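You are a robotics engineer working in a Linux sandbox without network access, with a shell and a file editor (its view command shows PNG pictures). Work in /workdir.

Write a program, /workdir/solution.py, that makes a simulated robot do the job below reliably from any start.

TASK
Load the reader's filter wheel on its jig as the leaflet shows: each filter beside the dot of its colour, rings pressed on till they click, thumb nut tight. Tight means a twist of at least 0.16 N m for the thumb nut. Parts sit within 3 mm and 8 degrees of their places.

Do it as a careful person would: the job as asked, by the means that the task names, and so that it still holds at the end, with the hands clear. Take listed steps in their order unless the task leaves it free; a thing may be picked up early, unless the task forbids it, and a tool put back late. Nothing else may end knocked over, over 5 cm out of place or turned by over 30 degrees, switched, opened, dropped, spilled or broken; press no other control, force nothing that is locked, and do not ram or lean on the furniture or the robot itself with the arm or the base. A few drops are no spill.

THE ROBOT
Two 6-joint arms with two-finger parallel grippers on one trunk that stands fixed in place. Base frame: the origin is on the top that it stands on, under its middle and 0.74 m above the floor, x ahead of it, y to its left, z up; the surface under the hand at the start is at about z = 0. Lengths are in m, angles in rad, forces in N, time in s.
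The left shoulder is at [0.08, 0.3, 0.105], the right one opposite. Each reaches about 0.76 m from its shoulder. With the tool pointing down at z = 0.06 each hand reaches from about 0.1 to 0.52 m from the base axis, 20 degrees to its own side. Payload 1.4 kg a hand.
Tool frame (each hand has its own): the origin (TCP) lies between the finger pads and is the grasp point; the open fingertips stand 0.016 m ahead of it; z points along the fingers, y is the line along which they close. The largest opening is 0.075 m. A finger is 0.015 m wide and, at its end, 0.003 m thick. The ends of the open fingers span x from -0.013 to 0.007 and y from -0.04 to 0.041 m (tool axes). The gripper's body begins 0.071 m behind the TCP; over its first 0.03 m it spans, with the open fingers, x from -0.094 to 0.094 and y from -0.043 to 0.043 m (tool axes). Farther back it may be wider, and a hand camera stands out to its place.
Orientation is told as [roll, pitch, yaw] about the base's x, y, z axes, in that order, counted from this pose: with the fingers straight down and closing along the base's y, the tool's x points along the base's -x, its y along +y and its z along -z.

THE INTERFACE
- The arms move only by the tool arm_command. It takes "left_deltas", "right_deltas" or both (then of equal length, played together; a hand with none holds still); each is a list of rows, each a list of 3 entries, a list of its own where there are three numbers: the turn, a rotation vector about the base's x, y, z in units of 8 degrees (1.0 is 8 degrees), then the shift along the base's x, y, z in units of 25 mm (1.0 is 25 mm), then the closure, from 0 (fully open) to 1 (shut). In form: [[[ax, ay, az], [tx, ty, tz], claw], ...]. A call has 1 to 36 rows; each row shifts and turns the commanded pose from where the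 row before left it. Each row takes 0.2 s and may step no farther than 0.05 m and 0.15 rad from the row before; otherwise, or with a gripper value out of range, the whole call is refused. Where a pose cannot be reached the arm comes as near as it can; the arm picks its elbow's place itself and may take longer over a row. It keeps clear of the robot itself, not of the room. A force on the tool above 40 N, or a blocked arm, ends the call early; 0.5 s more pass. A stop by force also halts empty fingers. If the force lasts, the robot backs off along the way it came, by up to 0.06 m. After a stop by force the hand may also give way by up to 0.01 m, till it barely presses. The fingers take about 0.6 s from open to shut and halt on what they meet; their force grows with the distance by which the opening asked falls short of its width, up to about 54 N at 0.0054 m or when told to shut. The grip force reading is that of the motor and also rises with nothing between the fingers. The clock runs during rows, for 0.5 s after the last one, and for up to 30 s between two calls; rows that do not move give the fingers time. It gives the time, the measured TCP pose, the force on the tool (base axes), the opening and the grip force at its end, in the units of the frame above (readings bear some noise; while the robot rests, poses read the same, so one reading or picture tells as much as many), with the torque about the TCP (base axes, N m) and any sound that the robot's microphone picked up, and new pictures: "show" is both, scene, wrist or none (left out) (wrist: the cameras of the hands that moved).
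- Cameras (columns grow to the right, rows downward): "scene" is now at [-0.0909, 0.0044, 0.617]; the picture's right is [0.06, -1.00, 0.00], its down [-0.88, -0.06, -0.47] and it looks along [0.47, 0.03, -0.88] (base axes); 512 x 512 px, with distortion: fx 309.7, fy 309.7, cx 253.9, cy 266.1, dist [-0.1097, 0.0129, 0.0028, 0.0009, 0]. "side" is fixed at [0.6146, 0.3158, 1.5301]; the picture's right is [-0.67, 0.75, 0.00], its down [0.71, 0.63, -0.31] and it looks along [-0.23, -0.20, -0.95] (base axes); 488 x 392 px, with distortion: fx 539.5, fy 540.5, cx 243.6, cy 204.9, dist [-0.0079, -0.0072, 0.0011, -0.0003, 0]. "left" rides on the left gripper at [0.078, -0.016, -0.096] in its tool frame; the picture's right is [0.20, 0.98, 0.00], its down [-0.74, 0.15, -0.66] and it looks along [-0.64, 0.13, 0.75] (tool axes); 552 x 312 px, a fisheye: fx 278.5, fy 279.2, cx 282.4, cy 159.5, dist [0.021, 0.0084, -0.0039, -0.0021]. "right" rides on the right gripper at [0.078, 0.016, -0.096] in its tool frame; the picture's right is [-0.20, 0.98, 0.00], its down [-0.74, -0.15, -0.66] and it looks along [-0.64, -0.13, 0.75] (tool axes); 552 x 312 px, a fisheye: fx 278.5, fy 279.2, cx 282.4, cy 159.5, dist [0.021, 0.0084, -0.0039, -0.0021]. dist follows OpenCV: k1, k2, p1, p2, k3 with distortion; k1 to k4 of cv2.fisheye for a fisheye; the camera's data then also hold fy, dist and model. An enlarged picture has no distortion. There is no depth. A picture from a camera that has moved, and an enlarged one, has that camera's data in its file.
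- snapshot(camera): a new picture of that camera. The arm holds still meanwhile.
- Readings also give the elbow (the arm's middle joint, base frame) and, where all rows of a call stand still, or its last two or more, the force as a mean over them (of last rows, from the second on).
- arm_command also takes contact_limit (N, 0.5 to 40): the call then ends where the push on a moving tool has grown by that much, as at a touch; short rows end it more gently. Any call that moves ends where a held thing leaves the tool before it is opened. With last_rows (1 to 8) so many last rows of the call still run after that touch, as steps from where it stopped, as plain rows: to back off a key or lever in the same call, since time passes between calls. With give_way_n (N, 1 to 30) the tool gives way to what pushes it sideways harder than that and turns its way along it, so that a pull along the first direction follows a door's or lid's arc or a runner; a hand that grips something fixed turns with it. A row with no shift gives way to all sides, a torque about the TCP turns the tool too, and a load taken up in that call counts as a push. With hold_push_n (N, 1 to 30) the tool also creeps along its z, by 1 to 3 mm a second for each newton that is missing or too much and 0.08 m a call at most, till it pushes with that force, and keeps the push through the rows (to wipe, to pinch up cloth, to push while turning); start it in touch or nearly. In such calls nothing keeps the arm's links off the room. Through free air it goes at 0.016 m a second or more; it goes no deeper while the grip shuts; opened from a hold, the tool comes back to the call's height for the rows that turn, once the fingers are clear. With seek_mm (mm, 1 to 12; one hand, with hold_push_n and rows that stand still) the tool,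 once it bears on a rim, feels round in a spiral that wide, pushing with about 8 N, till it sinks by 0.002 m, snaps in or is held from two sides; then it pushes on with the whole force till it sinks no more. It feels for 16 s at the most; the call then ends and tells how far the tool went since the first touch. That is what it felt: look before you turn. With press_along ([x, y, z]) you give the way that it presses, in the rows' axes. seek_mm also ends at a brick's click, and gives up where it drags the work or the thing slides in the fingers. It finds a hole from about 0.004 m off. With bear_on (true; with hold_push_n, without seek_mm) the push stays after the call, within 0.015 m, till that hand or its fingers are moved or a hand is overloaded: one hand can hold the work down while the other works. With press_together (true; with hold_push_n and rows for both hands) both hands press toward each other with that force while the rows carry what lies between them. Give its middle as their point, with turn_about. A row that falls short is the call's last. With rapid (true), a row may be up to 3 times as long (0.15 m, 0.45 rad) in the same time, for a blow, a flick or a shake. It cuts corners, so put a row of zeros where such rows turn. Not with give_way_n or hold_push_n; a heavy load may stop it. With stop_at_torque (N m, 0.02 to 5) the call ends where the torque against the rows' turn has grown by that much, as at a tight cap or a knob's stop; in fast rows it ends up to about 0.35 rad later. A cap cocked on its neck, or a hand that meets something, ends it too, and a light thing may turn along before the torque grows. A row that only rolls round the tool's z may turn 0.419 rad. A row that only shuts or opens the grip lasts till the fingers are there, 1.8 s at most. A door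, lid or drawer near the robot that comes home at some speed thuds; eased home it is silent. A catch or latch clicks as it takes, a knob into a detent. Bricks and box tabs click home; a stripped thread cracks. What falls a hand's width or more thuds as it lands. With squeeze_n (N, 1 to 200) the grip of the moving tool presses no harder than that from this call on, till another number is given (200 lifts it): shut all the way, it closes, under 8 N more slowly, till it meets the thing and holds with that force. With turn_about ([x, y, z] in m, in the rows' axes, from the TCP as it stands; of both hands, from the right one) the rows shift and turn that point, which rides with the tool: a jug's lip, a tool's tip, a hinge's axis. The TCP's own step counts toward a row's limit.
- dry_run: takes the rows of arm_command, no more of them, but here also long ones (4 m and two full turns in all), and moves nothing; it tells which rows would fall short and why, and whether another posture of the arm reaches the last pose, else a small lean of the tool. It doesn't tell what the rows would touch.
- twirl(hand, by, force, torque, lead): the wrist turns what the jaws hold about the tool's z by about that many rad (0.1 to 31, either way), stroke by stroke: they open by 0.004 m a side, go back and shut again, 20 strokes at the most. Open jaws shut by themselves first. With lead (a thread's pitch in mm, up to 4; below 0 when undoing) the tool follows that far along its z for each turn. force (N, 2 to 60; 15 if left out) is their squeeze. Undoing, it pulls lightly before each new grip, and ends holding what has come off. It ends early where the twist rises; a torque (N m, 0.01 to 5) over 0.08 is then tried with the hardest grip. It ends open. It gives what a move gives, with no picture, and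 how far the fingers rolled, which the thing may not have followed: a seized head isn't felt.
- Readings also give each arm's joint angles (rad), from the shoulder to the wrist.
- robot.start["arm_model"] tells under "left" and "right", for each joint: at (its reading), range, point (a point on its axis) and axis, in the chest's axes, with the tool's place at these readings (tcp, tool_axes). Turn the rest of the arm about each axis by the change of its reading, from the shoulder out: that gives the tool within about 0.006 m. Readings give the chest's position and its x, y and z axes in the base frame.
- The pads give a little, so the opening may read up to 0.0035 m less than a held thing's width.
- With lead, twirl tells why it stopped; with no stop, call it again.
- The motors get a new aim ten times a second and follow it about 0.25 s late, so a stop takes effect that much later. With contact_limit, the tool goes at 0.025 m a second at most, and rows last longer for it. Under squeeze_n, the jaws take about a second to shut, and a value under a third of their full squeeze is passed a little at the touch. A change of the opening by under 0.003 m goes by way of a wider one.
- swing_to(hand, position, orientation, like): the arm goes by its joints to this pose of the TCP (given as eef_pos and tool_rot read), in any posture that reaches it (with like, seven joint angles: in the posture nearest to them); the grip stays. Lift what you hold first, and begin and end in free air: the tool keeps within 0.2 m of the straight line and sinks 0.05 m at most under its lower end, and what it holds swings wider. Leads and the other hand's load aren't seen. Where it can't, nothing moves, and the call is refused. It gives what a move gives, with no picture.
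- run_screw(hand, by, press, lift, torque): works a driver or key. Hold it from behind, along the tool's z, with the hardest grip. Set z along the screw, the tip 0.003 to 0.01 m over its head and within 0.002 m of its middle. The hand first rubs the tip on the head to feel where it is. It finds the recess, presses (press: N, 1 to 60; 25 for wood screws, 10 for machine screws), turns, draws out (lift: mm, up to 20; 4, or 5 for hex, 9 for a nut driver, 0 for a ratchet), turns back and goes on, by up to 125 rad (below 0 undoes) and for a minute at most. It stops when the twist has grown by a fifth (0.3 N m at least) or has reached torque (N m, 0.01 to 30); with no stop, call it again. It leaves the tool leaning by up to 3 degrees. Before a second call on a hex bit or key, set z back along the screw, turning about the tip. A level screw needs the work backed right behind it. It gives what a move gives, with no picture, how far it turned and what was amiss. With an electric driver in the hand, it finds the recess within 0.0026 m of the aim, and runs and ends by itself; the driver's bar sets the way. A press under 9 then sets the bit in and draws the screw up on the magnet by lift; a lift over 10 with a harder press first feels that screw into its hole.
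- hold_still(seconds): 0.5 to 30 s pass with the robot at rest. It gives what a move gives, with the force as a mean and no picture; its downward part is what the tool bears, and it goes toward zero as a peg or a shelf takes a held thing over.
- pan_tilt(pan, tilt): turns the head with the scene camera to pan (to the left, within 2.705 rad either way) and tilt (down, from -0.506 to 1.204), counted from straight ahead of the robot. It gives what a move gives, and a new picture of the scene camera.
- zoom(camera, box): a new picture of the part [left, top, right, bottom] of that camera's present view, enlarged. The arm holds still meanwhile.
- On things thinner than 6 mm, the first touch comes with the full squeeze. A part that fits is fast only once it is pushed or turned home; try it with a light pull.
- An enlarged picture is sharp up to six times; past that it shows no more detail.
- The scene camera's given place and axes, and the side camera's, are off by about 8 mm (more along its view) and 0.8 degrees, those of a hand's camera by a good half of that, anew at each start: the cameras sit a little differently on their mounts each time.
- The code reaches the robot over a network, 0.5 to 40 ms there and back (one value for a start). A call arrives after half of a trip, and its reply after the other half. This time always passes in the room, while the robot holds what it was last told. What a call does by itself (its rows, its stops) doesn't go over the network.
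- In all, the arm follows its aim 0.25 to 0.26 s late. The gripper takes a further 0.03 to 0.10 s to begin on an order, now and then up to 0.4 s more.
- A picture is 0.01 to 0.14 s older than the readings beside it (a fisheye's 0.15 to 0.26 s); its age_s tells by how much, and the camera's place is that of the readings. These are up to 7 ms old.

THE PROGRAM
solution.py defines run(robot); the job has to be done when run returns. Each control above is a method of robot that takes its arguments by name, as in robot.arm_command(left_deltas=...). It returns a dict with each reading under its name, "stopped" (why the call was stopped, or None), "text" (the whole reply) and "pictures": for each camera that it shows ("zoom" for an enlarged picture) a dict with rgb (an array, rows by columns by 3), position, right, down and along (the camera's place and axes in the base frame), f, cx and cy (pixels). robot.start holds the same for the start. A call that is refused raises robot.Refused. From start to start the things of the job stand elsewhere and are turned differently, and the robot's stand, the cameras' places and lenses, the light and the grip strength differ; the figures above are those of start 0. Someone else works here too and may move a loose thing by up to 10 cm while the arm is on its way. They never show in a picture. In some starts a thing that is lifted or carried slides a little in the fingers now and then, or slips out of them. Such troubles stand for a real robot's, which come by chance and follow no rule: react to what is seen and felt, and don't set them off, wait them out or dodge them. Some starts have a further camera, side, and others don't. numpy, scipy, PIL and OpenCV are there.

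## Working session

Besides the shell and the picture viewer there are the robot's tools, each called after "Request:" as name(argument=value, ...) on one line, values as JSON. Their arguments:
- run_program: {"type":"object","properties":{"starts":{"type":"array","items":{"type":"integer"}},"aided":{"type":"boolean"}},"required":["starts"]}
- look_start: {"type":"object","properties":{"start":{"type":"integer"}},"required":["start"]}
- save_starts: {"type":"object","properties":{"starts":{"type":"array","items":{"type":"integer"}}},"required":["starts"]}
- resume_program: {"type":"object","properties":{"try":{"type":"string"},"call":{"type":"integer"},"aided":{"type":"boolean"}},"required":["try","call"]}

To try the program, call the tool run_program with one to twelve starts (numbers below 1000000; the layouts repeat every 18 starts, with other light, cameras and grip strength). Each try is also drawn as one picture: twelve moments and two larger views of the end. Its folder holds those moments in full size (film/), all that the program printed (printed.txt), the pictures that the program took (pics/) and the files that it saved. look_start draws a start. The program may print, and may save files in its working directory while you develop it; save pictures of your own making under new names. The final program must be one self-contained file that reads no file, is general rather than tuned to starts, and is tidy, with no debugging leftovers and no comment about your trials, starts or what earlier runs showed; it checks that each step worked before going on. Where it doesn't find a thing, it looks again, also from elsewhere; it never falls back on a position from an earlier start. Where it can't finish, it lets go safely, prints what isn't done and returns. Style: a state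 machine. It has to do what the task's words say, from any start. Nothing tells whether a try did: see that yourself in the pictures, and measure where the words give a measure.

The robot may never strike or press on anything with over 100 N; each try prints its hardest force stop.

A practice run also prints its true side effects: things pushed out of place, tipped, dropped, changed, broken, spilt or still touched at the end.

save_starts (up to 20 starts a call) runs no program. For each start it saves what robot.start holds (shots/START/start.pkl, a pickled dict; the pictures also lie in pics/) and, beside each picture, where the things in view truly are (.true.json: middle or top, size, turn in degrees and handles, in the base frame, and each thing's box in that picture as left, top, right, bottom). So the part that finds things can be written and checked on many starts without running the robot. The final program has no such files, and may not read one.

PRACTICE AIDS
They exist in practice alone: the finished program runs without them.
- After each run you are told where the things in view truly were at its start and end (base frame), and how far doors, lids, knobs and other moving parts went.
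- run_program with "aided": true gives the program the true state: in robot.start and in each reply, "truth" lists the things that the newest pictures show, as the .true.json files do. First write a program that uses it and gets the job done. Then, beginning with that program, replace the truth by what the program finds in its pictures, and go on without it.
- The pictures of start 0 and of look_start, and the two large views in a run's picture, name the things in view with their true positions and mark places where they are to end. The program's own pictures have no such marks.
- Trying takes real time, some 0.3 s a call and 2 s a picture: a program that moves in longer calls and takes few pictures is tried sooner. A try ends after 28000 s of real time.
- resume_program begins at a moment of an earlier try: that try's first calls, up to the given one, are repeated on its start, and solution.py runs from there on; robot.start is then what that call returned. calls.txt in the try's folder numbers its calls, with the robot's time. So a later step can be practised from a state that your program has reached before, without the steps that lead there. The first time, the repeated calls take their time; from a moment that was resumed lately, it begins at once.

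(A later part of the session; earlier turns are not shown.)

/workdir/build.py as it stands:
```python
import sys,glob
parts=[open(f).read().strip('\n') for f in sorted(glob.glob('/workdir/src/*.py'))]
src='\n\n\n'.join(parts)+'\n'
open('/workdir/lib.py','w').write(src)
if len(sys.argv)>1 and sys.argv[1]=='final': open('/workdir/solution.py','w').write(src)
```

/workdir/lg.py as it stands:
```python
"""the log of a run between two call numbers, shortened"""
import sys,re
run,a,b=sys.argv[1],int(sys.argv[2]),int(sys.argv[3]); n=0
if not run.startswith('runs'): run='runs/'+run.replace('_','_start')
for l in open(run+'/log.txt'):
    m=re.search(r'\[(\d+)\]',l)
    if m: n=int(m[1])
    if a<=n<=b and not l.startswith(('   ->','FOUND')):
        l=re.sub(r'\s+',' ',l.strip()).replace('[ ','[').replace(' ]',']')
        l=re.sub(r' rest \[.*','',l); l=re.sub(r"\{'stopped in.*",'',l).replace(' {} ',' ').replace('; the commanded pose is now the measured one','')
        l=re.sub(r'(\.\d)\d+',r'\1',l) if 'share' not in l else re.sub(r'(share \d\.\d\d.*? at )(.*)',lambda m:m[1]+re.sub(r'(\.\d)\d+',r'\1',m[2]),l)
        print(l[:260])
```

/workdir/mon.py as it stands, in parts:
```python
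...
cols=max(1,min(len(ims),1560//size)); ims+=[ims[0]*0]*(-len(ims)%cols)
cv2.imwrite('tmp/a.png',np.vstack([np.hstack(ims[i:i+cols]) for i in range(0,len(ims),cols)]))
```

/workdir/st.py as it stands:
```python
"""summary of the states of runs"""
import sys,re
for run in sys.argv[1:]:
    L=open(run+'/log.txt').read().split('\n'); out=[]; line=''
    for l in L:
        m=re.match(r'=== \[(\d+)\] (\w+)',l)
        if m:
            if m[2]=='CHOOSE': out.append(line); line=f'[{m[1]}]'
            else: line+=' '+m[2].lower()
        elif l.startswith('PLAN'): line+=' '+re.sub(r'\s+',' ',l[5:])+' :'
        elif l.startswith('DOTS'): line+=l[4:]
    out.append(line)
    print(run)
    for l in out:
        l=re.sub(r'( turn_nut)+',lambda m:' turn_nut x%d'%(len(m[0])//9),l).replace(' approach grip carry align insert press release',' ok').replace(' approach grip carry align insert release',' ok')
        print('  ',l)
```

Request:
run_program(starts=[18,20,22,23,25,26,28,29,33,35])

```text
start 18: the program ran to its end; ended at 404 s after 175 calls; force stops 0; side effects: none; picture: runs/052_start18/film.png
truly, at the start (base frame, m): filter wheel middle [0.215, 0.226, 0.013], turned -70.0 degrees; purple filter middle [0.323, -0.171, 0.009], turned -94.0 degrees; blue filter middle [0.172, 0.016, 0.009], turned -176.0 degrees; green filter middle [0.301, -0.293, 0.009], turned -134.0 degrees; yellow filter middle [0.296, -0.218, 0.009], turned -156.0 degrees; orange filter middle [0.179, -0.111, 0.009], turned -31.0 degrees; red filter middle [0.209, -0.055, 0.009], turned -135.0 degrees; dust cover middle [0.475, 0.35, 0.009], turned 66.0 degrees; retaining ring middle [0.406, -0.138, 0.008], turned -6.0 degrees; retaining ring middle [0.397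, -0.203, 0.008], turned -101.0 degrees; retaining ring middle [0.416, -0.308, 0.008], turned -70.0 degrees; retaining ring middle [0.488, -0.029, 0.008], turned 19.0 degrees; retaining ring middle [0.466, -0.174, 0.008], turned -5.0 degrees; retaining ring middle [0.564, -0.239, 0.008], turned -28.0 degrees; thumb nut middle [0.479, 0.153, 0.012], turned -127.0 degrees; red sample tube middle [0.268, -0.431, 0.065], turned -90.0 degrees
truly, at the end (base frame, m): filter wheel middle [0.387, 0.02, 0.027], turned -90.0 degrees; purple filter middle [0.323, -0.171, 0.009], turned -94.0 degrees; blue filter middle [0.172, 0.016, 0.009], turned -176.0 degrees; green filter middle [0.301, -0.293, 0.009], turned -134.0 degrees; yellow filter middle [0.296, -0.218, 0.009], turned -156.0 degrees; orange filter middle [0.179, -0.111, 0.009], turned -31.0 degrees; red filter middle [0.209, -0.055, 0.009], turned -135.0 degrees; dust cover middle [0.387, 0.019, 0.049], turned 17.0 degrees; retaining ring middle [0.406, -0.138, 0.008], turned -6.0 degrees; retaining ring middle [0.397, -0.203, 0.008], turned -101.0 degrees; retaining ring middle [0.416, -0.308, 0.008], turned -70.0 degrees; retaining ring middle [0.488, -0.029, 0.008], turned 19.0 degrees; retaining ring middle [0.466, -0.174, 0.008], turned -5.0 degrees; retaining ring middle [0.564, -0.239, 0.008], turned -28.0 degrees; thumb nut middle [0.379, 0.121, 0.016], turned 91.0 degrees; blue sample tube middle [0.268, -0.557, 0.065], turned -90.0 degrees
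drop 1 Not done: nut

start 20: the program ran to its end; ended at 415 s after 202 calls; force stops 0; side effects: none; picture: runs/052_start20/film.png
truly, at the start (base frame, m): filter wheel middle [0.227, 0.161, 0.013], turned 76.0 degrees; purple filter middle [0.302, -0.154, 0.009], turned -29.0 degrees; blue filter middle [0.225, 0.037, 0.009], turned -126.0 degrees; green filter middle [0.324, -0.314, 0.009], turned -68.0 degrees; yellow filter middle [0.224, -0.308, 0.009], turned -148.0 degrees; orange filter middle [0.139, -0.118, 0.009], turned 96.0 degrees; red filter middle [0.276, -0.093, 0.009], turned 175.0 degrees; dust cover middle [0.403, 0.338, 0.009], turned -90.0 degrees; retaining ring middle [0.376, -0.09, 0.008], turned -101.0 degrees; retaining ring middle [0.398, -0.198, 0.008], turned -109.0 degrees; retaining ring middle [0.312, -0.24, 0.008], turned 32.0 degrees; retaining ring middle [0.438, -0.123, 0.008], turned -83.0 degrees; retaining ring middle [0.511, -0.24, 0.008], turned -6.0 degrees; retaining ring middle [0.478, -0.361, 0.008], turned -76.0 degrees; thumb nut middle [0.362, 0.186, 0.012], turned -166.0 degrees; red sample tube middle [0.268, -0.431, 0.065], turned -90.0 degrees
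truly, at the end (base frame, m): filter wheel middle [0.387, 0.02, 0.027], turned -90.0 degrees; purple filter middle [0.302, -0.154, 0.009], turned -29.0 degrees; blue filter middle [0.225, 0.037, 0.009], turned -126.0 degrees; green filter middle [0.324, -0.314, 0.009], turned -68.0 degrees; yellow filter middle [0.224, -0.308, 0.009], turned -148.0 degrees; orange filter middle [0.139, -0.118, 0.009], turned 96.0 degrees; red filter middle [0.276, -0.093, 0.009], turned 175.0 degrees; dust cover middle [0.387, 0.02, 0.049], turned -140.0 degrees; retaining ring middle [0.376, -0.09, 0.008], turned -101.0 degrees; retaining ring middle [0.398, -0.198, 0.008], turned -109.0 degrees; retaining ring middle [0.312, -0.24, 0.008], turned 32.0 degrees; retaining ring middle [0.438, -0.123, 0.008], turned -83.0 degrees; retaining ring middle [0.511, -0.24, 0.008], turned -6.0 degrees; retaining ring middle [0.478, -0.361, 0.008], turned -76.0 degrees; thumb nut middle [0.081, 0.03, 0.012], turned -8.0 degrees; blue sample tube middle [0.268, -0.515, 0.065], turned -90.0 degrees
drop 1 Not done: nut

start 22: the program ran to its end; ended at 419 s after 198 calls; force stops 0; side effects: none; picture: runs/052_start22/film.png
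truly, at the start (base frame, m): filter wheel middle [0.205, 0.227, 0.013], turned -87.0 degrees; purple filter middle [0.316, -0.233, 0.009], turned 0.0 degrees; blue filter middle [0.181, -0.038, 0.009], turned 160.0 degrees; green filter middle [0.251, -0.368, 0.009], turned -125.0 degrees; yellow filter middle [0.211, -0.279, 0.009], turned -59.0 degrees; orange filter middle [0.106, -0.2, 0.009], turned -95.0 degrees; red filter middle [0.261, -0.151, 0.009], turned -23.0 degrees; dust cover middle [0.424, 0.24, 0.009], turned -96.0 degrees; retaining ring middle [0.33, -0.107, 0.008], turned -116.0 degrees; retaining ring middle [0.414, -0.223, 0.008], turned -174.0 degrees; retaining ring middle [0.36, -0.336, 0.008], turned 59.0 degrees; retaining ring middle [0.459, -0.135, 0.008], turned -22.0 degrees; retaining ring middle [0.601, -0.244, 0.008], turned -149.0 degrees; retaining ring middle [0.485, -0.33, 0.008], turned 16.0 degrees; thumb nut middle [0.487, 0.051, 0.012], turned -88.0 degrees; red sample tube middle [0.268, -0.431, 0.065], turned -90.0 degrees
truly, at the end (base frame, m): filter wheel middle [0.387, 0.02, 0.027], turned -91.0 degrees; purple filter middle [0.31, -0.238, 0.009], turned 4.0 degrees; blue filter middle [0.181, -0.038, 0.009], turned 160.0 degrees; green filter middle [0.251, -0.368, 0.009], turned -125.0 degrees; yellow filter middle [0.211, -0.279, 0.009], turned -59.0 degrees; orange filter middle [0.106, -0.2, 0.009], turned -95.0 degrees; red filter middle [0.261, -0.151, 0.009], turned -23.0 degrees; dust cover middle [0.387, 0.02, 0.049], turned -140.0 degrees; retaining ring middle [0.33, -0.107, 0.008], turned -116.0 degrees; retaining ring middle [0.414, -0.223, 0.008], turned -174.0 degrees; retaining ring middle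 [0.36, -0.336, 0.008], turned 59.0 degrees; retaining ring middle [0.451, -0.161, 0.008], turned -2.0 degrees; retaining ring middle [0.601, -0.244, 0.008], turned -149.0 degrees; retaining ring middle [0.485, -0.33, 0.008], turned 16.0 degrees; thumb nut middle [0.334, -0.224, 0.015], turned 43.0 degrees; blue sample tube middle [0.268, -0.557, 0.065], turned -90.0 degrees
drop 1 Not done: nut

start 23: the program ran to its end; ended at 824 s after 373 calls; force stops 0; side effects: wheel nut is still touched; picture: runs/052_start23/film.png
truly, at the start (base frame, m): filter wheel middle [0.316, 0.212, 0.013], turned -72.0 degrees; purple filter middle [0.251, -0.137, 0.009], turned -130.0 degrees; blue filter middle [0.227, 0.046, 0.009], turned -102.0 degrees; green filter middle [0.238, -0.316, 0.009], turned 22.0 degrees; yellow filter middle [0.221, -0.186, 0.009], turned 174.0 degrees; orange filter middle [0.103, -0.182, 0.009], turned 95.0 degrees; red filter middle [0.272, -0.009, 0.009], turned 69.0 degrees; dust cover middle [0.523, 0.378, 0.009], turned -25.0 degrees; retaining ring middle [0.345, -0.09, 0.008], turned 124.0 degrees; retaining ring middle [0.33, -0.207, 0.008], turned 70.0 degrees; retaining ring middle [0.397, -0.23, 0.008], turned -85.0 degrees; retaining ring middle [0.467, -0.116, 0.008], turned 156.0 degrees; retaining ring middle [0.478, -0.19, 0.008], turned -128.0 degrees; retaining ring middle [0.528, -0.292, 0.008], turned -133.0 degrees; thumb nut middle [0.466, 0.161, 0.012], turned 55.0 degrees; red sample tube middle [0.268, -0.431, 0.065], turned -90.0 degrees
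truly, at the end (base frame, m): filter wheel middle [0.387, 0.02, 0.027], turned -90.0 degrees; purple filter middle [0.251, -0.137, 0.009], turned -130.0 degrees; blue filter middle [0.227, 0.046, 0.009], turned -102.0 degrees; green filter middle [0.238, -0.316, 0.009], turned 22.0 degrees; yellow filter middle [0.221, -0.186, 0.009], turned 174.0 degrees; orange filter middle [0.103, -0.182, 0.009], turned 95.0 degrees; red filter middle [0.272, -0.009, 0.009], turned 69.0 degrees; dust cover middle [0.387, 0.019, 0.049], turned -75.0 degrees; retaining ring middle [0.345, -0.09, 0.008], turned 124.0 degrees; retaining ring middle [0.33, -0.207, 0.008], turned 70.0 degrees; retaining ring middle [0.397, -0.23, 0.008], turned -85.0 degrees; retaining ring middle [0.467, -0.116, 0.008], turned 156.0 degrees; retaining ring middle [0.478, -0.19, 0.008], turned -128.0 degrees; retaining ring middle [0.528, -0.292, 0.008], turned -133.0 degrees; thumb nut middle [0.392, 0.055, 0.079], turned -63.0 degrees; wheel leaflet middle [0.623, 0.032, 0.133], turned -89.0 degrees
drop 1 drop 2 drop 3 drop 4 all recovered
Not done: nut

start 25: the program ran to its end; ended at 591 s after 285 calls; force stops 0; side effects: wheel nut is still touched; picture: runs/052_start25/film.png
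truly, at the start (base frame, m): filter wheel middle [0.26, 0.251, 0.013], turned -42.0 degrees; purple filter middle [0.293, -0.184, 0.009], turned 76.0 degrees; blue filter middle [0.218, -0.089, 0.009], turned 136.0 degrees; green filter middle [0.299, -0.32, 0.009], turned -50.0 degrees; yellow filter middle [0.236, -0.236, 0.009], turned -60.0 degrees; orange filter middle [0.345, -0.24, 0.009], turned -93.0 degrees; red filter middle [0.258, 0.013, 0.009], turned 71.0 degrees; dust cover middle [0.464, 0.37, 0.009], turned 93.0 degrees; retaining ring middle [0.329, -0.11, 0.008], turned -63.0 degrees; retaining ring middle [0.408, -0.225, 0.008], turned -96.0 degrees; retaining ring middle [0.359, -0.362, 0.008], turned -68.0 degrees; retaining ring middle [0.403, -0.123, 0.008], turned 39.0 degrees; retaining ring middle [0.526, -0.284, 0.008], turned -22.0 degrees; retaining ring middle [0.475, -0.181, 0.008], turned 51.0 degrees; thumb nut middle [0.428, 0.133, 0.012], turned -176.0 degrees; red sample tube middle [0.268, -0.431, 0.065], turned -90.0 degrees
truly, at the end (base frame, m): filter wheel middle [0.387, 0.02, 0.027], turned -90.0 degrees; purple filter middle [0.293, -0.184, 0.009], turned 76.0 degrees; blue filter middle [0.218, -0.089, 0.009], turned 136.0 degrees; green filter middle [0.299, -0.32, 0.009], turned -50.0 degrees; yellow filter middle [0.236, -0.236, 0.009], turned -60.0 degrees; orange filter middle [0.345, -0.24, 0.009], turned -93.0 degrees; red filter middle [0.258, 0.013, 0.009], turned 71.0 degrees; dust cover middle [0.387, 0.019, 0.049], turned 46.0 degrees; retaining ring middle [0.329, -0.11, 0.008], turned -63.0 degrees; retaining ring middle [0.408, -0.225, 0.008], turned -96.0 degrees; retaining ring middle [0.359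, -0.362, 0.008], turned -68.0 degrees; retaining ring middle [0.403, -0.123, 0.008], turned 39.0 degrees; retaining ring middle [0.526, -0.284, 0.008], turned -22.0 degrees; retaining ring middle [0.475, -0.181, 0.008], turned 51.0 degrees; thumb nut middle [0.396, 0.143, 0.039], turned 83.0 degrees; wheel leaflet middle [0.616, 0.023, 0.133], turned -90.0 degrees
drop 1 drop 2 drop 3 drop 4 all recovered
Not done: nut

start 26: the program ran to its end; ended at 980 s after 425 calls; force stops 0; side effects: wheel nut is still touched; picture: runs/052_start26/film.png
truly, at the start (base frame, m): filter wheel middle [0.189, 0.027, 0.013], turned 148.0 degrees; purple filter middle [0.307, -0.344, 0.009], turned 55.0 degrees; blue filter middle [0.234, -0.119, 0.009], turned 80.0 degrees; green filter middle [0.382, -0.524, 0.009], turned 45.0 degrees; yellow filter middle [0.208, -0.424, 0.009], turned -80.0 degrees; orange filter middle [0.174, -0.223, 0.009], turned -128.0 degrees; red filter middle [0.232, -0.262, 0.009], turned -9.0 degrees; dust cover middle [0.527, 0.21, 0.009], turned 170.0 degrees; retaining ring middle [0.266, -0.189, 0.008], turned -54.0 degrees; retaining ring middle [0.388, -0.271, 0.008], turned -107.0 degrees; retaining ring middle [0.346, -0.416, 0.008], turned 45.0 degrees; retaining ring middle [0.465, -0.262, 0.008], turned -35.0 degrees; retaining ring middle [0.489, -0.438, 0.008], turned -56.0 degrees; retaining ring middle [0.545, -0.508, 0.008], turned -16.0 degrees; thumb nut middle [0.485, -0.097, 0.012], turned -78.0 degrees; wheel leaflet middle [0.628, -0.132, 0.133], turned -89.0 degrees
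truly, at the end (base frame, m): filter wheel middle [0.387, -0.13, 0.027], turned -91.0 degrees; purple filter middle [0.307, -0.344, 0.009], turned 55.0 degrees; blue filter middle [0.234, -0.119, 0.009], turned 80.0 degrees; green filter middle [0.382, -0.524, 0.009], turned 45.0 degrees; orange filter middle [0.174, -0.223, 0.009], turned -128.0 degrees; red filter middle [0.232, -0.262, 0.009], turned -9.0 degrees; dust cover middle [0.386, -0.13, 0.049], turned 128.0 degrees; retaining ring middle [0.266, -0.189, 0.008], turned -54.0 degrees; retaining ring middle [0.388, -0.271, 0.008], turned -107.0 degrees; retaining ring middle [0.346, -0.416, 0.008], turned 45.0 degrees; retaining ring middle [0.465, -0.262, 0.008], turned -35.0 degrees; retaining ring middle [0.489, -0.438, 0.008], turned -56.0 degrees; thumb nut middle [0.444, -0.113, 0.079], turned -162.0 degrees; wheel leaflet middle [0.633, -0.131, 0.133], turned -90.0 degrees
drop 1 drop 2 drop 3 drop 4 all recovered
Not done: nut

start 28: the program ran to its end; ended at 861 s after 394 calls; force stops 0; side effects: wheel nut is still touched; picture: runs/052_start28/film.png
truly, at the start (base frame, m): filter wheel middle [0.172, -0.003, 0.013], turned -169.0 degrees; purple filter middle [0.359, -0.415, 0.009], turned 16.0 degrees; blue filter middle [0.14, -0.308, 0.009], turned 13.0 degrees; green filter middle [0.29, -0.531, 0.009], turned -5.0 degrees; yellow filter middle [0.137, -0.52, 0.009], turned -56.0 degrees; orange filter middle [0.178, -0.42, 0.009], turned -16.0 degrees; red filter middle [0.273, -0.308, 0.009], turned -12.0 degrees; dust cover middle [0.406, 0.15, 0.009], turned -73.0 degrees; retaining ring middle [0.34, -0.254, 0.008], turned 102.0 degrees; retaining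 ring middle [0.262, -0.395, 0.008], turned -121.0 degrees; retaining ring middle [0.417, -0.437, 0.008], turned 153.0 degrees; retaining ring middle [0.356, -0.343, 0.008], turned -114.0 degrees; retaining ring middle [0.422, -0.359, 0.008], turned -75.0 degrees; retaining ring middle [0.525, -0.402, 0.008], turned 129.0 degrees; thumb nut middle [0.322, -0.023, 0.012], turned -24.0 degrees; wheel leaflet middle [0.572, -0.095, 0.133], turned -94.0 degrees
truly, at the end (base frame, m): filter wheel middle [0.337, -0.13, 0.027], turned -90.0 degrees; purple filter middle [0.359, -0.415, 0.009], turned 16.0 degrees; blue filter middle [0.14, -0.308, 0.009], turned 13.0 degrees; green filter middle [0.29, -0.531, 0.009], turned -5.0 degrees; yellow filter middle [0.137, -0.52, 0.009], turned -56.0 degrees; orange filter middle [0.178, -0.42, 0.009], turned -16.0 degrees; red filter middle [0.273, -0.308, 0.009], turned -12.0 degrees; dust cover middle [0.338, -0.13, 0.049], turned -111.0 degrees; retaining ring middle [0.34, -0.254, 0.008], turned 102.0 degrees; retaining ring middle [0.262, -0.395, 0.008], turned -121.0 degrees; retaining ring middle [0.417, -0.437, 0.008], turned 153.0 degrees; retaining ring middle [0.356, -0.343, 0.008], turned -114.0 degrees; retaining ring middle [0.422, -0.359, 0.008], turned -75.0 degrees; retaining ring middle [0.525, -0.402, 0.008], turned 129.0 degrees; thumb nut middle [0.286, -0.147, 0.077], turned -36.0 degrees; wheel leaflet middle [0.572, -0.095, 0.133], turned -94.0 degrees
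drop 1 drop 2 drop 3 drop 4 all recovered
Not done: nut

start 29: the program ran to its end; ended at 1376 s after 638 calls; force stops 0; side effects: wheel nut is still touched; picture: runs/052_start29/film.png
truly, at the start (base frame, m): filter wheel middle [0.13, 0.627, 0.013], turned -60.0 degrees; purple filter middle [0.187, 0.354, 0.009], turned -66.0 degrees; blue filter middle [0.198, 0.446, 0.009], turned -58.0 degrees; green filter middle [0.308, 0.161, 0.009], turned -103.0 degrees; yellow filter middle [0.21, 0.123, 0.009], turned 76.0 degrees; orange filter middle [0.234, 0.263, 0.009], turned 7.0 degrees; red filter middle [0.249, 0.312, 0.009], turned -90.0 degrees; dust cover middle [0.425, 0.76, 0.009], turned -94.0 degrees; retaining ring middle [0.348, 0.334, 0.008], turned -70.0 degrees; retaining ring middle [0.418, 0.262, 0.008], turned -32.0 degrees; retaining ring middle [0.297, 0.086, 0.008], turned -40.0 degrees; retaining ring middle [0.421, 0.351, 0.008], turned 90.0 degrees; retaining ring middle [0.544, 0.186, 0.008], turned 31.0 degrees; retaining ring middle [0.295, 0.257, 0.008], turned 14.0 degrees; thumb nut middle [0.382, 0.585, 0.012], turned 159.0 degrees; rotor leaflet middle [0.571, -0.29, 0.133], turned -90.0 degrees
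truly, at the end (base frame, m): filter wheel middle [0.337, 0.47, 0.027], turned -90.0 degrees; purple filter middle [0.187, 0.354, 0.009], turned -66.0 degrees; blue filter middle [0.198, 0.446, 0.009], turned -58.0 degrees; green filter middle [0.308, 0.161, 0.009], turned -103.0 degrees; yellow filter middle [0.21, 0.123, 0.009], turned 76.0 degrees; orange filter middle [0.234, 0.263, 0.009], turned 7.0 degrees; red filter middle [0.249, 0.312, 0.009], turned -90.0 degrees; dust cover middle [0.337, 0.47, 0.049], turned -112.0 degrees; retaining ring middle [0.348, 0.334, 0.008], turned -70.0 degrees; retaining ring middle [0.418, 0.262, 0.008], turned -32.0 degrees; retaining ring middle [0.297, 0.086, 0.008], turned -40.0 degrees; retaining ring middle [0.421, 0.351, 0.008], turned 90.0 degrees; retaining ring middle [0.544, 0.186, 0.008], turned 31.0 degrees; retaining ring middle [0.295, 0.257, 0.008], turned 14.0 degrees; thumb nut middle [0.196, 0.536, 0.038], turned -105.0 degrees; rotor bucket middle [0.202, -0.455, 0.045], turned -90.0 degrees
drop 1 drop 2 drop 3 drop 4 all recovered
Not done: nut

start 33: the program ran to its end; ended at 676 s after 301 calls; force stops 0; side effects: wheel nut is still touched; picture: runs/052_start33/film.png
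truly, at the start (base frame, m): filter wheel middle [0.163, 0.111, 0.013], turned 82.0 degrees; purple filter middle [0.276, -0.212, 0.009], turned 178.0 degrees; blue filter middle [0.222, -0.046, 0.009], turned 177.0 degrees; green filter middle [0.344, -0.292, 0.009], turned -49.0 degrees; yellow filter middle [0.16, -0.366, 0.009], turned -79.0 degrees; orange filter middle [0.107, -0.189, 0.009], turned -7.0 degrees; red filter middle [0.225, -0.178, 0.009], turned -50.0 degrees; dust cover middle [0.444, 0.22, 0.009], turned -72.0 degrees; retaining ring middle [0.375, -0.222, 0.008], turned -100.0 degrees; retaining ring middle [0.474, -0.197, 0.008], turned -30.0 degrees; retaining ring middle [0.283, -0.403, 0.008], turned 68.0 degrees; retaining ring middle [0.463, -0.268, 0.008], turned 14.0 degrees; retaining ring middle [0.561, -0.364, 0.008], turned -25.0 degrees; retaining ring middle [0.383, -0.377, 0.008], turned -58.0 degrees; thumb nut middle [0.484, 0.042, 0.012], turned -16.0 degrees; red sample tube middle [0.268, -0.531, 0.065], turned -90.0 degrees
truly, at the end (base frame, m): filter wheel middle [0.387, -0.08, 0.027], turned -90.0 degrees; purple filter middle [0.276, -0.212, 0.009], turned 178.0 degrees; blue filter middle [0.222, -0.046, 0.009], turned 177.0 degrees; green filter middle [0.344, -0.292, 0.009], turned -49.0 degrees; yellow filter middle [0.16, -0.366, 0.009], turned -79.0 degrees; orange filter middle [0.107, -0.189, 0.009], turned -7.0 degrees; red filter middle [0.225, -0.178, 0.009], turned -50.0 degrees; dust cover middle [0.387, -0.08, 0.049], turned -113.0 degrees; retaining ring middle [0.375, -0.222, 0.008], turned -100.0 degrees; retaining ring middle [0.474, -0.197, 0.008], turned -30.0 degrees; retaining ring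 middle [0.283, -0.403, 0.008], turned 68.0 degrees; retaining ring middle [0.463, -0.268, 0.008], turned 14.0 degrees; retaining ring middle [0.561, -0.364, 0.008], turned -25.0 degrees; retaining ring middle [0.383, -0.377, 0.008], turned -58.0 degrees; thumb nut middle [0.235, -0.017, 0.039], turned -94.0 degrees; wheel leaflet middle [0.633, -0.064, 0.133], turned -90.0 degrees
drop 1 drop 2 drop 3 drop 4 all recovered
Not done: nut

start 35: the program ran to its end; ended at 818 s after 404 calls; force stops 0; side effects: none; picture: runs/052_start35/film.png
truly, at the start (base frame, m): filter wheel middle [0.17, 0.107, 0.013], turned -39.0 degrees; purple filter middle [0.192, -0.328, 0.009], turned -98.0 degrees; blue filter middle [0.231, -0.244, 0.009], turned 20.0 degrees; green filter middle [0.272, -0.373, 0.009], turned 10.0 degrees; yellow filter middle [0.151, -0.519, 0.009], turned -164.0 degrees; orange filter middle [0.146, -0.307, 0.009], turned -27.0 degrees; red filter middle [0.142, -0.201, 0.009], turned -76.0 degrees; dust cover middle [0.386, 0.181, 0.009], turned -117.0 degrees; retaining ring middle [0.23, -0.162, 0.008], turned 137.0 degrees; retaining ring middle [0.344, -0.339, 0.008], turned -74.0 degrees; retaining ring middle [0.439, -0.426, 0.008], turned 10.0 degrees; retaining ring middle [0.418, -0.279, 0.008], turned -25.0 degrees; retaining ring middle [0.347, -0.403, 0.008], turned -70.0 degrees; retaining ring middle [0.509, -0.498, 0.008], turned -155.0 degrees; thumb nut middle [0.409, 0.008, 0.012], turned -85.0 degrees; wheel leaflet middle [0.572, -0.152, 0.133], turned -93.0 degrees
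truly, at the end (base frame, m): filter wheel middle [0.337, -0.13, 0.027], turned -90.0 degrees; purple filter middle [0.192, -0.328, 0.009], turned -98.0 degrees; blue filter middle [0.231, -0.244, 0.009], turned 20.0 degrees; green filter middle [0.272, -0.373, 0.009], turned 10.0 degrees; orange filter middle [0.146, -0.307, 0.009], turned -27.0 degrees; red filter middle [0.142, -0.201, 0.009], turned -76.0 degrees; dust cover middle [0.337, -0.131, 0.049], turned -157.0 degrees; retaining ring middle [0.23, -0.162, 0.008], turned 137.0 degrees; retaining ring middle [0.344, -0.339, 0.008], turned -74.0 degrees; retaining ring middle [0.439, -0.426, 0.008], turned 10.0 degrees; retaining ring middle [0.418, -0.279, 0.008], turned -25.0 degrees; retaining ring middle [0.347, -0.403, 0.008], turned -70.0 degrees; retaining ring middle [0.509, -0.498, 0.008], turned -155.0 degrees; thumb nut middle [0.371, -0.051, 0.026], turned 7.0 degrees; blue sample tube middle [0.218, -0.665, 0.065], turned -90.0 degrees; blue sample tube middle [0.218, -0.707, 0.065], turned -90.0 degrees
drop 1 drop 2 Not done: nut
```

```bash
cd /workdir && python3 build.py final && python3 st.py runs/052_start* | grep -vE "survey|wheel <-|cover <-" | cut -c1-200; for s in 18 20 22 35; do echo == $s; grep -E "DROP|comb nut.*\(|HALT|FOUND nut" runs/052_start$s/log.txt | cut -c1-200; done
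```

```text
runs/052_start18
   [69] nut <- nut [483.22 152.73 -0.01] left cost 1.26 tilt 20 pick -20 put 20 cpu 1.2 : approach grip recover search comb
   [123] nut <- nut [378.94 124.12 30.23] right lean 158 cost 8.23 tilt 32 pick 90 put None cpu 8.5 : approach recover search comb
   [168] nut <- nut [381.82 124.59 27.75] right lean 158 cost 9.57 tilt 24 pick 100 put None cpu 9.8 : approach
   [171] finish
runs/052_start20
   [83] nut <- nut [364.22 184.9 -0. ] left cost 1.52 tilt 28 pick -20 put 20 cpu 1.0 : approach grip recover search comb
   [148] search comb
   [199] finish
runs/052_start22
   [87] nut <- nut [489.4 50.62 -0.01] left cost 1.37 tilt 16 pick 0 put 10 cpu 0.9 : approach grip recover search comb
   [150] search comb
   [195] finish
runs/052_start23
   [76] nut <- nut [469.45 160.34 -0.01] left cost 1.46 tilt 20 pick -20 put 10 cpu 1.1 : approach grip recover search
   [98] nut <- nut [434.41 145.23 -0. ] left cost 1.47 tilt 20 pick -20 put 10 cpu 1.0 : approach grip recover search comb
   [165] nut <- nut [365.58 259.24 15.45] left lean 91 cost 6.99 tilt -32 pick 70 put None cpu 9.1 : approach grip set_down
   [179] nut <- nut [339.78 199.13 0. ] left cost 1.46 tilt 20 pick -20 put 10 cpu 1.2 : approach grip recover search comb
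   [230] nut <- nut [410.59 200.48 26.89] left lean 180 cost 9.10 tilt 44 pick -20 put None cpu 8.4 : approach grip set_down
   [246] nut <- nut [311.98 164.25 15. ] left lean 90 cost 2.64 tilt -36 pick 60 put None cpu 9.7 : approach grip set_down
   [261] nut <- nut [318.78 179.87 0. ] left cost 1.48 tilt 20 pick -20 put 10 cpu 1.4 : approach grip recover search comb
   [362] nut <- nut [400.4 53.06 37.55] right lean 4 cost 1.50 tilt 28 pick 50 put 100 cpu 1.5 : approach grip
runs/052_start25
   [76] nut <- nut [430.12 130.12 0. ] left cost 1.31 tilt 24 pick -20 put 20 cpu 1.0 : approach grip recover search comb
   [128] nut <- nut [382.33 70.8 38.33] left lean 5 cost 1.31 tilt 20 pick -40 put 10 cpu 1.0 : approach grip recover search comb
   [183] nut <- nut [443.98 103.09 33.98] left lean 180 cost 9.29 tilt 44 pick -80 put None cpu 9.7 : approach grip set_down
   [198] nut <- nut [291.75 165.23 15. ] left lean 90 cost 2.49 tilt -36 pick 60 put None cpu 9.9 : approach grip set_down
   [215] nut <- nut [238.25 79.12 0. ] left cost 1.30 tilt 20 pick -50 put 10 cpu 1.1 : approach grip recover search
   [239] nut <- nut [402.25 140.58 -0. ] left cost 1.32 tilt 20 pick -20 put 10 cpu 1.0 : approach
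   [242] search
   [252] nut <- nut [490.33 171.32 0. ] left cost 1.31 tilt 20 pick -20 put 10 cpu 1.1 : approach grip recover search
   [276] nut <- nut [399.3 141.04 -0. ] left cost 1.32 tilt 24 pick -30 put 20 cpu 1.2 : approach grip
runs/052_start26
   [75] nut <- nut [484.49 -97.31 -0.01] right cost 1.05 tilt 16 pick 20 put 70 cpu 0.9 : approach grip recover search comb
   [178] nut <- nut [ 492.54 -243.36 14.88] right lean 64 cost 7.84 tilt 24 pick 40 put None cpu 7.6 : approach grip set_down
   [195] nut <- nut [ 296.53 -262.93 15. ] right lean 90 cost 2.59 tilt -36 pick -80 put None cpu 8.2 : approach grip set_down
   [210] nut <- nut [ 401. -359.02 0. ] right cost 0.82 tilt 8 pick -10 put 50 cpu 1.7 : approach grip recover search comb
   [265] nut <- nut [513.38 50.74 26.08] left lean 180 cost 9.22 tilt 44 pick -30 put None cpu 9.7 : approach grip set_down
   [283] nut <- nut [288.13 86.5 15. ] left lean 90 cost 2.53 tilt -36 pick 50 put None cpu 8.7 : approach grip set_down
   [298] nut <- nut [318.35 119.21 0. ] right cost 1.03 tilt 16 pick 60 put 70 cpu 1.4 : approach grip recover search comb
   [351] nut <- nut [532.91 -86.65 13.51] right lean 69 cost 1.05 tilt 32 pick 0 put None cpu 9.3 : approach grip set_down
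   [366] nut <- nut [240.01 -40.3 0. ] right cost 0.84 tilt 8 pick 60 put 50 cpu 1.2 : approach grip recover search comb
   [416] nut <- nut [ 442.46 -117.24 37.86] right lean 6 cost 1.00 tilt 12 pick 30 put 70 cpu 1.0 : approach grip
runs/052_start28
   [88] nut <- nut [322.98 -20.77 -0. ] right cost 0.82 tilt 4 pick 60 put 60 cpu 1.0 : approach grip recover search
   [113] nut <- nut [324.08 -19.23 0. ] right cost 0.81 tilt 4 pick 50 put 60 cpu 1.0 : approach grip recover search comb
   [166] nut <- nut [316.56 -31.89 13.67] left lean 68 cost 1.02 tilt -36 pick 50 put None cpu 10.8 : approach grip set_down
   [181] nut <- nut [299.39 99.31 0. ] right cost 0.88 tilt 12 pick 60 put 60 cpu 1.4 : approach grip recover search comb
   [301] nut <- nut [438.61 62.6 17.33] left lean 71 cost 7.87 tilt 16 pick -10 put None cpu 9.2 : approach grip set_down
   [316] nut <- nut [354.44 183.07 15. ] left lean 90 cost 2.47 tilt -36 pick 70 put None cpu 7.0 : approach grip set_down
   [330] nut <- nut [358.01 239.41 0. ] right cost 1.52 tilt 36 pick 60 put 90 cpu 1.1 : approach grip recover search comb
   [385] nut <- nut [ 290.84 -146.55 36.15] right lean 5 cost 0.78 tilt 4 pick 30 put 60 cpu 1.7 : approach grip
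runs/052_start29
   [111] nut <- nut [386.78 586.94 0. ] left cost 0.80 tilt 8 pick 40 put 60 cpu 0.7 : approach grip recover search comb
   [163] nut <- nut [448.75 693.94 27.49] left lean 180 cost 9.34 tilt 44 pick 50 put None cpu 9.5 : approach grip set_down
   [179] nut <- nut [126.35 604.25 15. ] left lean 90 cost 2.71 tilt -36 pick -10 put None cpu 8.0 : approach grip set_down
   [194] nut <- nut [120.44 598.66 0. ] left cost 0.80 tilt 8 pick 80 put 60 cpu 0.7 : approach grip recover search comb
   [364] nut <- nut [365.63 521.55 39.95] left lean 5 cost 0.84 tilt 8 pick 40 put 60 cpu 0.7 : approach grip recover search comb
   [527] nut <- nut [364.87 521.76 40.31] left lean 5 cost 0.84 tilt 8 pick 40 put 60 cpu 1.0 : approach grip recover search comb
   [600] nut <- nut [161.38 767.42 17.35] left lean 91 cost 7.65 tilt 20 pick 50 put None cpu 11.9 : approach grip set_down
   [615] nut <- nut [156.44 554.06 15. ] left lean 90 cost 2.52 tilt -36 pick 160 put None cpu 13.1 : approach grip set_down
   [630] nut <- nut [201.51 540.19 0. ] left cost 0.80 tilt 8 pick 60 put 60 cpu 1.1 : approach grip
runs/052_start33
   [77] nut <- nut [482.95 41.32 -0. ] right cost 1.26 tilt 24 pick 40 put 90 cpu 0.9 : approach grip recover search comb
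   [138] nut <- nut [477.5 287.98 10.9 ] left lean 64 cost 1.11 tilt 44 pick -40 put None cpu 9.5 : approach grip set_down
   [153] nut <- nut [340.33 339.38 0. ] left cost 1.93 tilt 36 pick 10 put 0 cpu 0.8 : approach grip recover search
   [174] nut <- nut [435.84 65.84 -0. ] right cost 1.19 tilt 20 pick 40 put 90 cpu 1.2 : approach grip recover search comb
   [217] nut <- nut [458.04 31.41 27.7 ] left lean 179 cost 9.41 tilt 44 pick -40 put None cpu 7.9 : approach grip set_down
   [232] nut <- nut [290.91 92. 15. ] right lean 90 cost 2.52 tilt 44 pick 50 put None cpu 7.7 : approach
   [236] nut <- nut [302.32 96.84 9.21] right lean 68 cost 0.95 tilt 36 pick 60 put None cpu 11.5 : approach grip set_down
   [251] nut <- nut [157.94 1.26 0. ] right cost 0.95 tilt 8 pick 70 put 70 cpu 1.5 : approach grip recover search
   [271] nut <- nut [155.62 -4.03 0.01] right cost 0.96 tilt 8 pick 70 put 70 cpu 1.4 : approach grip recover search
   [292] nut <- nut [233.81 -18.2 -0. ] right cost 0.96 tilt 8 pick 60 put 70 cpu 1.3 : approach grip
runs/052_start35
   [81] nut <- nut [411.47 9.23 -0.01] right cost 0.88 tilt 12 pick 40 put 60 cpu 1.0 : approach grip recover search
   [106] nut <- nut [405.34 3.17 0. ] right cost 0.88 tilt 12 pick 40 put 60 cpu 1.3 : approach grip recover search comb
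   [222] nut <- nut [373.29 -42.23 36.89] right lean 139 cost 9.61 tilt 8 pick 70 put None cpu 7.9 : approach
   [225] search comb
   [400] finish
== 18
FOUND nut [484.04 153.55  -0.01] -0.1 lean 0
DROP 1 row 18 of 23 nut about [383.32  15.82  93.09]
  [123] comb nut at [383.19 148.78  10.  ] cpu 3.4 ('nut', array([379.04, 117.83,  14.76]), 'lean 158 az -89')
FOUND nut [378.94 124.12  30.23] 0.1 lean 158
  [168] comb nut at [379.87 124.74  10.  ] cpu 5.7 ('nut', array([381.91, 118.3 ,  12.28]), 'lean 158 az -89')
FOUND nut [381.82 124.59  27.75] 0.1 lean 158
== 20
FOUND nut [364.38 181.13  -0.  ] 0.0 lean 0
DROP 1 row 14 of 23 nut about [371.03  51.85 115.11]
  [148] comb nut at [106.14  52.32  10.  ] cpu 2.6 ('nut', array([ 88.03,  28.23, -11.04]), 'lean 178 az -62')
FOUND nut [87.72 28.82  5.65] 0.0 lean 178
  [199] comb nut at [106.14  52.32  10.  ] cpu 2.4 ('nut', array([ 88.18,  28.3 , -10.85]), 'lean 177 az -52')
FOUND nut [87.72 28.89  5.83] 0.0 lean 177
== 22
FOUND nut [490.22  51.84  -0.  ] -0.0 lean 0
DROP 1 row 8 of 13 nut about [381.69  12.68 100.44]
  [150] comb nut at [ 381.84 -252.86   10.  ] cpu 4.3 ('nut', array([ 331.81, -222.05,   16.27]), 'lean 90 az 133')
FOUND nut [ 343.19 -234.27   16.32] 43.1 lean 90
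  [195] comb nut at [ 381.84 -252.86   10.  ] cpu 4.1 ('nut', array([ 331.17, -221.88,   16.85]), 'lean 90 az 133')
FOUND nut [ 342.56 -234.09   16.89] 43.1 lean 90
== 35
FOUND nut [410.68  16.78  -0.  ] 0.1 lean 0
DROP 1 row 2 of 17 nut about [389.8  -25.99 110.95]
FOUND nut [405.34   3.17   0.  ] 0.0 lean 0
DROP 2 row 5 of 16 nut about [377.87 -63.27  89.72]
  [222] comb nut at [378.49 -62.69  10.  ] cpu 2.5 ('nut', array([369.34, -52.49,  24.32]), 'lean 139 az -111')
FOUND nut [373.29 -42.23  36.89] -54.5 lean 139
```

```bash
cd /workdir && python3 lg.py 052_18 123 131 | cut -c1-200; echo ...; python3 lg.py 052_18 168 172 | cut -c1-200; echo; echo == 35; python3 lg.py 052_35 222 226 | cut -c1-200; echo == 26;  python3 lg.py 052_26 351 366 | cut -c1-200
```

```text
[123] comb nut at [383.1 148.7 10.] cpu 3.4 ('nut', array([379.0, 117.8, 14.7]), 'lean 158 az -89')
=== [123] CHOOSE
PLAN nut <- nut [378.9 124.1 30.2] right lean 158 cost 8.2 tilt 32 pick 90 put None cpu 8.5
=== [123] APPROACH nut
[125] t=263.2 right rows 49 at [378.2 67.5 96.1] yaw 90 lean 32.0 open 43.0 lag 1.4 0.2 F [0.8 -0.2 0.4] M [-0.0, 0.0, 0.0]
[126] match nut share 0.79 n 69 at [376.8 121.1 19.5] d [-4.4 2.7 -0.3] [-2.1 -2.9 -10.7]
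[127] t=266.8 right rows 13 at [381.1 110.9 52.0] yaw 90 lean 31.9 open 43.0 lag 1.3 0.1 F [0. 0.6 0.4] M [-0.0, 0.0, 0.0]
[128] match nut share 0.73 n 65 at [380.3 122.8 30.4] d [-0.8 -2.1 0.8] [0.4 -1.8 1.5]
=== [128] RECOVER nut
[129] t=267.9 right rows 2 at [380.2 111.6 52.0] yaw 90 lean 31.9 open 43.0 lag 0.9 0.1 F [-1.3 -1.1 1.5] M [0.0, 0.0, 0.0]
[130] t=271.7 right rows 15 at [378.0 86.6 92.2] yaw 90 lean 32.1 open 43.0 lag 1.6 0.2 F [2.1 1. 0.9] M [-0.0, 0.0, 0.0]
=== [130] SEARCH
...
[168] comb nut at [379.8 124.7 10.] cpu 5.7 ('nut', array([381.9, 118.3 , 12.2]), 'lean 158 az -89')
=== [168] CHOOSE
PLAN nut <- nut [381.8 124.5 27.7] right lean 158 cost 9.5 tilt 24 pick 100 put None cpu 9.8
=== [168] APPROACH nut
[170] t=388.7 right rows 49 at [386.7 82.7 92.] yaw 100 lean 24.2 open 43.0 lag 1.0 0.2 F [2.4 2.6 0.3] M [0.0, 0.0, 0.0]
[171] match nut share 0.71 n 90 at [380.3 123.6 31.4] d [-2. -0.7 0.3] [-1.5 -0.9 3.6]
[171] comb nut at [381.9 118.3 12.2] cpu 1.9 nothing
=== [171] CHOOSE
=== [171] FINISH nut
[172] t=391.9 right rows 2 at [386.7 82.7 92.1] yaw 100 lean 24.2 open 43.0 lag 0.6 0.2 F [1.6 2.2 0.5] M [0.0, 0.0, 0.0]

== 35
[222] comb nut at [378.4 -62.6 10.] cpu 2.5 ('nut', array([369.3, -52.4, 24.3]), 'lean 139 az -111')
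=== [222] CHOOSE
PLAN nut <- nut [373.2 -42.2 36.8] right lean 139 cost 9.6 tilt 8 pick 70 put None cpu 7.9
=== [222] APPROACH nut
[223] t=446.6 left rows 29 at [-2.1 664.3 210.9] yaw 100 lean 30.1 open 33.5 lag 1.7 0.2 F [0.3 -2.1 -1.6] M [-0.0, -0.0, 0.0]
[224] t=451.4 right rows 21 at [364.1 -63.8 104.8] yaw 70 lean 8.1 open 43.6 lag 0.9 0.2 F [1.8 1.8 0.7] M [0.0, 0.0, 0.0]
[225] match nut share 0.70 n 108 at [374.3 -40.7 36.2] d [-3.3 1.5 -0.2] [1.0 1.5 -0.6]
[225] comb nut at [369.3 -52.4 24.3] cpu 1.3 nothing
=== [225] CHOOSE
=== [225] SEARCH
== 26
[351] match nut share 0.34 n 56 at [511.2 -85.9 0.3] d [-0.0 -0.0 -0.] [1.0 0.0 0.3]
[351] comb nut at [435.2 -121.9 10.] cpu 4.2 ('nut', array([517.3, -86.3, 19.5]), 'lean 69 az 179')
=== [351] CHOOSE
PLAN nut <- nut [532.9 -86.6 13.5] right lean 69 cost 1.0 tilt 32 pick 0 put None cpu 9.3
=== [351] APPROACH nut
[353] t=822.8 right rows 45 at [465.4 -87.5 99.4] yaw 0 lean 31.8 open 42.5 lag 2.0 0.2 F [0.6 0.7 0.3] M [-0.0, 0.0, -0.0]
[354] match nut share 0.74 n 96 at [536.8 -89.5 5.2] d [-0.2 9.1 -1.4] [3.9 -2.8 -8.2]
[354] match nut share 0.74 n 93 at [536.3 -88.9 5.2] d [0.4 1.7 0.5] [-0.2 0.2 -0.4]
[354] match filter share 0.28 n 42 at [509.8 -87.5 12.2] d [0.0 -0.0 0.] [4.9 -0.9 12.2]
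[354] match ring share 0.31 n 65 at [543.6 -128.3 -0.5] d [-0.0 0. -0.] [-0.2 0.2 -0.5]
[354] match nut share 0.30 n 48 at [499.3 -87.8 1.0] d [-0. -0.0 -0.] [0.4 -0.2 1.0]
[355] t=826.3 right rows 13 at [514.7 -89.0 52.2] yaw -0 lean 31.9 open 42.5 lag 0.9 0.2 F [-0.2 0.2 1.3] M [-0.0, 0.0, -0.0]
[356] match nut share 0.71 n 93 at [537.6 -89.8 7.6] d [-1.7 -6.9 -2.0] [1.0 -0.6 2.0]
=== [356] GRIP nut
[357] t=828.2 right rows 6 at [515.1 -88.5 25.3] yaw -0 lean 31.9 open 42.5 lag 1.2 0.2 F [-0.4 0.5 0.6] M [-0.0, 0.0, -0.0]
[358] t=829.4 right rows 2 at [514.8 -88.0 25.2] yaw -0 lean 31.9 open 27.9 lag 0.9 0.1 F [1.5 0.9 1.6] M [-0.0, 0.0, 0.0]
[359] t=831.1 right rows 6 at [513.8 -88.9 50.7] yaw 0 lean 31.5 open 27.9 lag 3.1 0.4 F [0.8 0.9 -2.7] M [0.0, 0.0, -0.0]
[360] match nut share 0.77 n 61 at [535.5 -88.9 33.8] d [0.0 -0.1 -0.2] [-1.0 0.1 0.8]
=== [360] SET_DOWN nut
HALT slant -34 (array([240., -40., 0.]), 'cost 0.7 yaw 150 tilt -36 pitch 0')
[361] t=843.6 right rows 36 at [233.2 -35.4 54.3] yaw 150 lean 35.0 open 27.9 lag 1.4 1.0 F [0.1 -1. -0.2] M [-0.0, 0.0, -0.0]
[362] match nut share 0.75 n 60 at [240.1 -39.5 27.6] d [-0.0 -0.8 -0.2] [0.3 -0.0 0.4]
[362] match nut share 0.83 n 66 at [239.7 -39.4 27.0] d [-0.0 -0.0 0.0] [-0.0 0. -0.0]
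[363] t=845.3 right rows 5 at [234.1 -37.1 32.9] yaw 150 lean 35.3 open 27.9 lag 0.8 0.7 F [0.6 0. -0.4] M [0.0, 0.0, -0.0]
[364] t=846.8 right rows 5 at [234.5 -37.2 27.4] yaw 150 lean 35.8 open 27.9 lag 1.1 0.2 F [0.4 0.9 1.7] M [-0.0, 0.0, -0.0]
[365] t=848.1 right rows 2 at [234.0 -36.7 27.4] yaw 150 lean 35.9 open 43.2 lag 1.1 0.3 F [-0.5 -2.2 1.] M [-0.0, 0.0, -0.0]
[366] t=849.9 right rows 6 at [233.5 -36.7 54.0] yaw 150 lean 36.2 open 43.2 lag 1.5 0.4 F [0.1 0.3 -2.4] M [-0.0, 0.0, 0.0]
=== [366] CHOOSE
PLAN nut <- nut [240.0 -40.3 0.] right cost 0.8 tilt 8 pick 60 put 50 cpu 1.2
=== [366] APPROACH nut
```

```bash
cd /workdir && python3 - <<'E'
import cv2,numpy as np,glob
ims=[]
for r,n in (('18',123),('18',126),('18',128),('18',171),('35',222),('35',225),('20',148),('26',354),('26',356),('26',360)):
    fs=[f for k in (n,n-1,n+1) for f in glob.glob(f'runs/052_start{r}/ov/{k:04d}.jpg')]
    if not fs: print('none',r,n); continue
    im=cv2.imread(fs[0]); s=390/max(im.shape[:2]); im=cv2.resize(im,None,fx=s,fy=s,interpolation=cv2.INTER_AREA); o=np.zeros((390,390,3),np.uint8); o[:im.shape[0],:im.shape[1]]=im[:390,:390]; cv2.putText(o,r+':'+fs[0][-8:-4],(4,380),0,.7,(0,255,255),2); ims.append(o)
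ims+=[np.zeros((390,390,3),np.uint8)]*(-len(ims)%4 if ims else 4)
cv2.imwrite('tmp/a.png',np.vstack([np.hstack(ims[i:i+4]) for i in range(0,len(ims),4)]))
E
```

```text
(no output)
```

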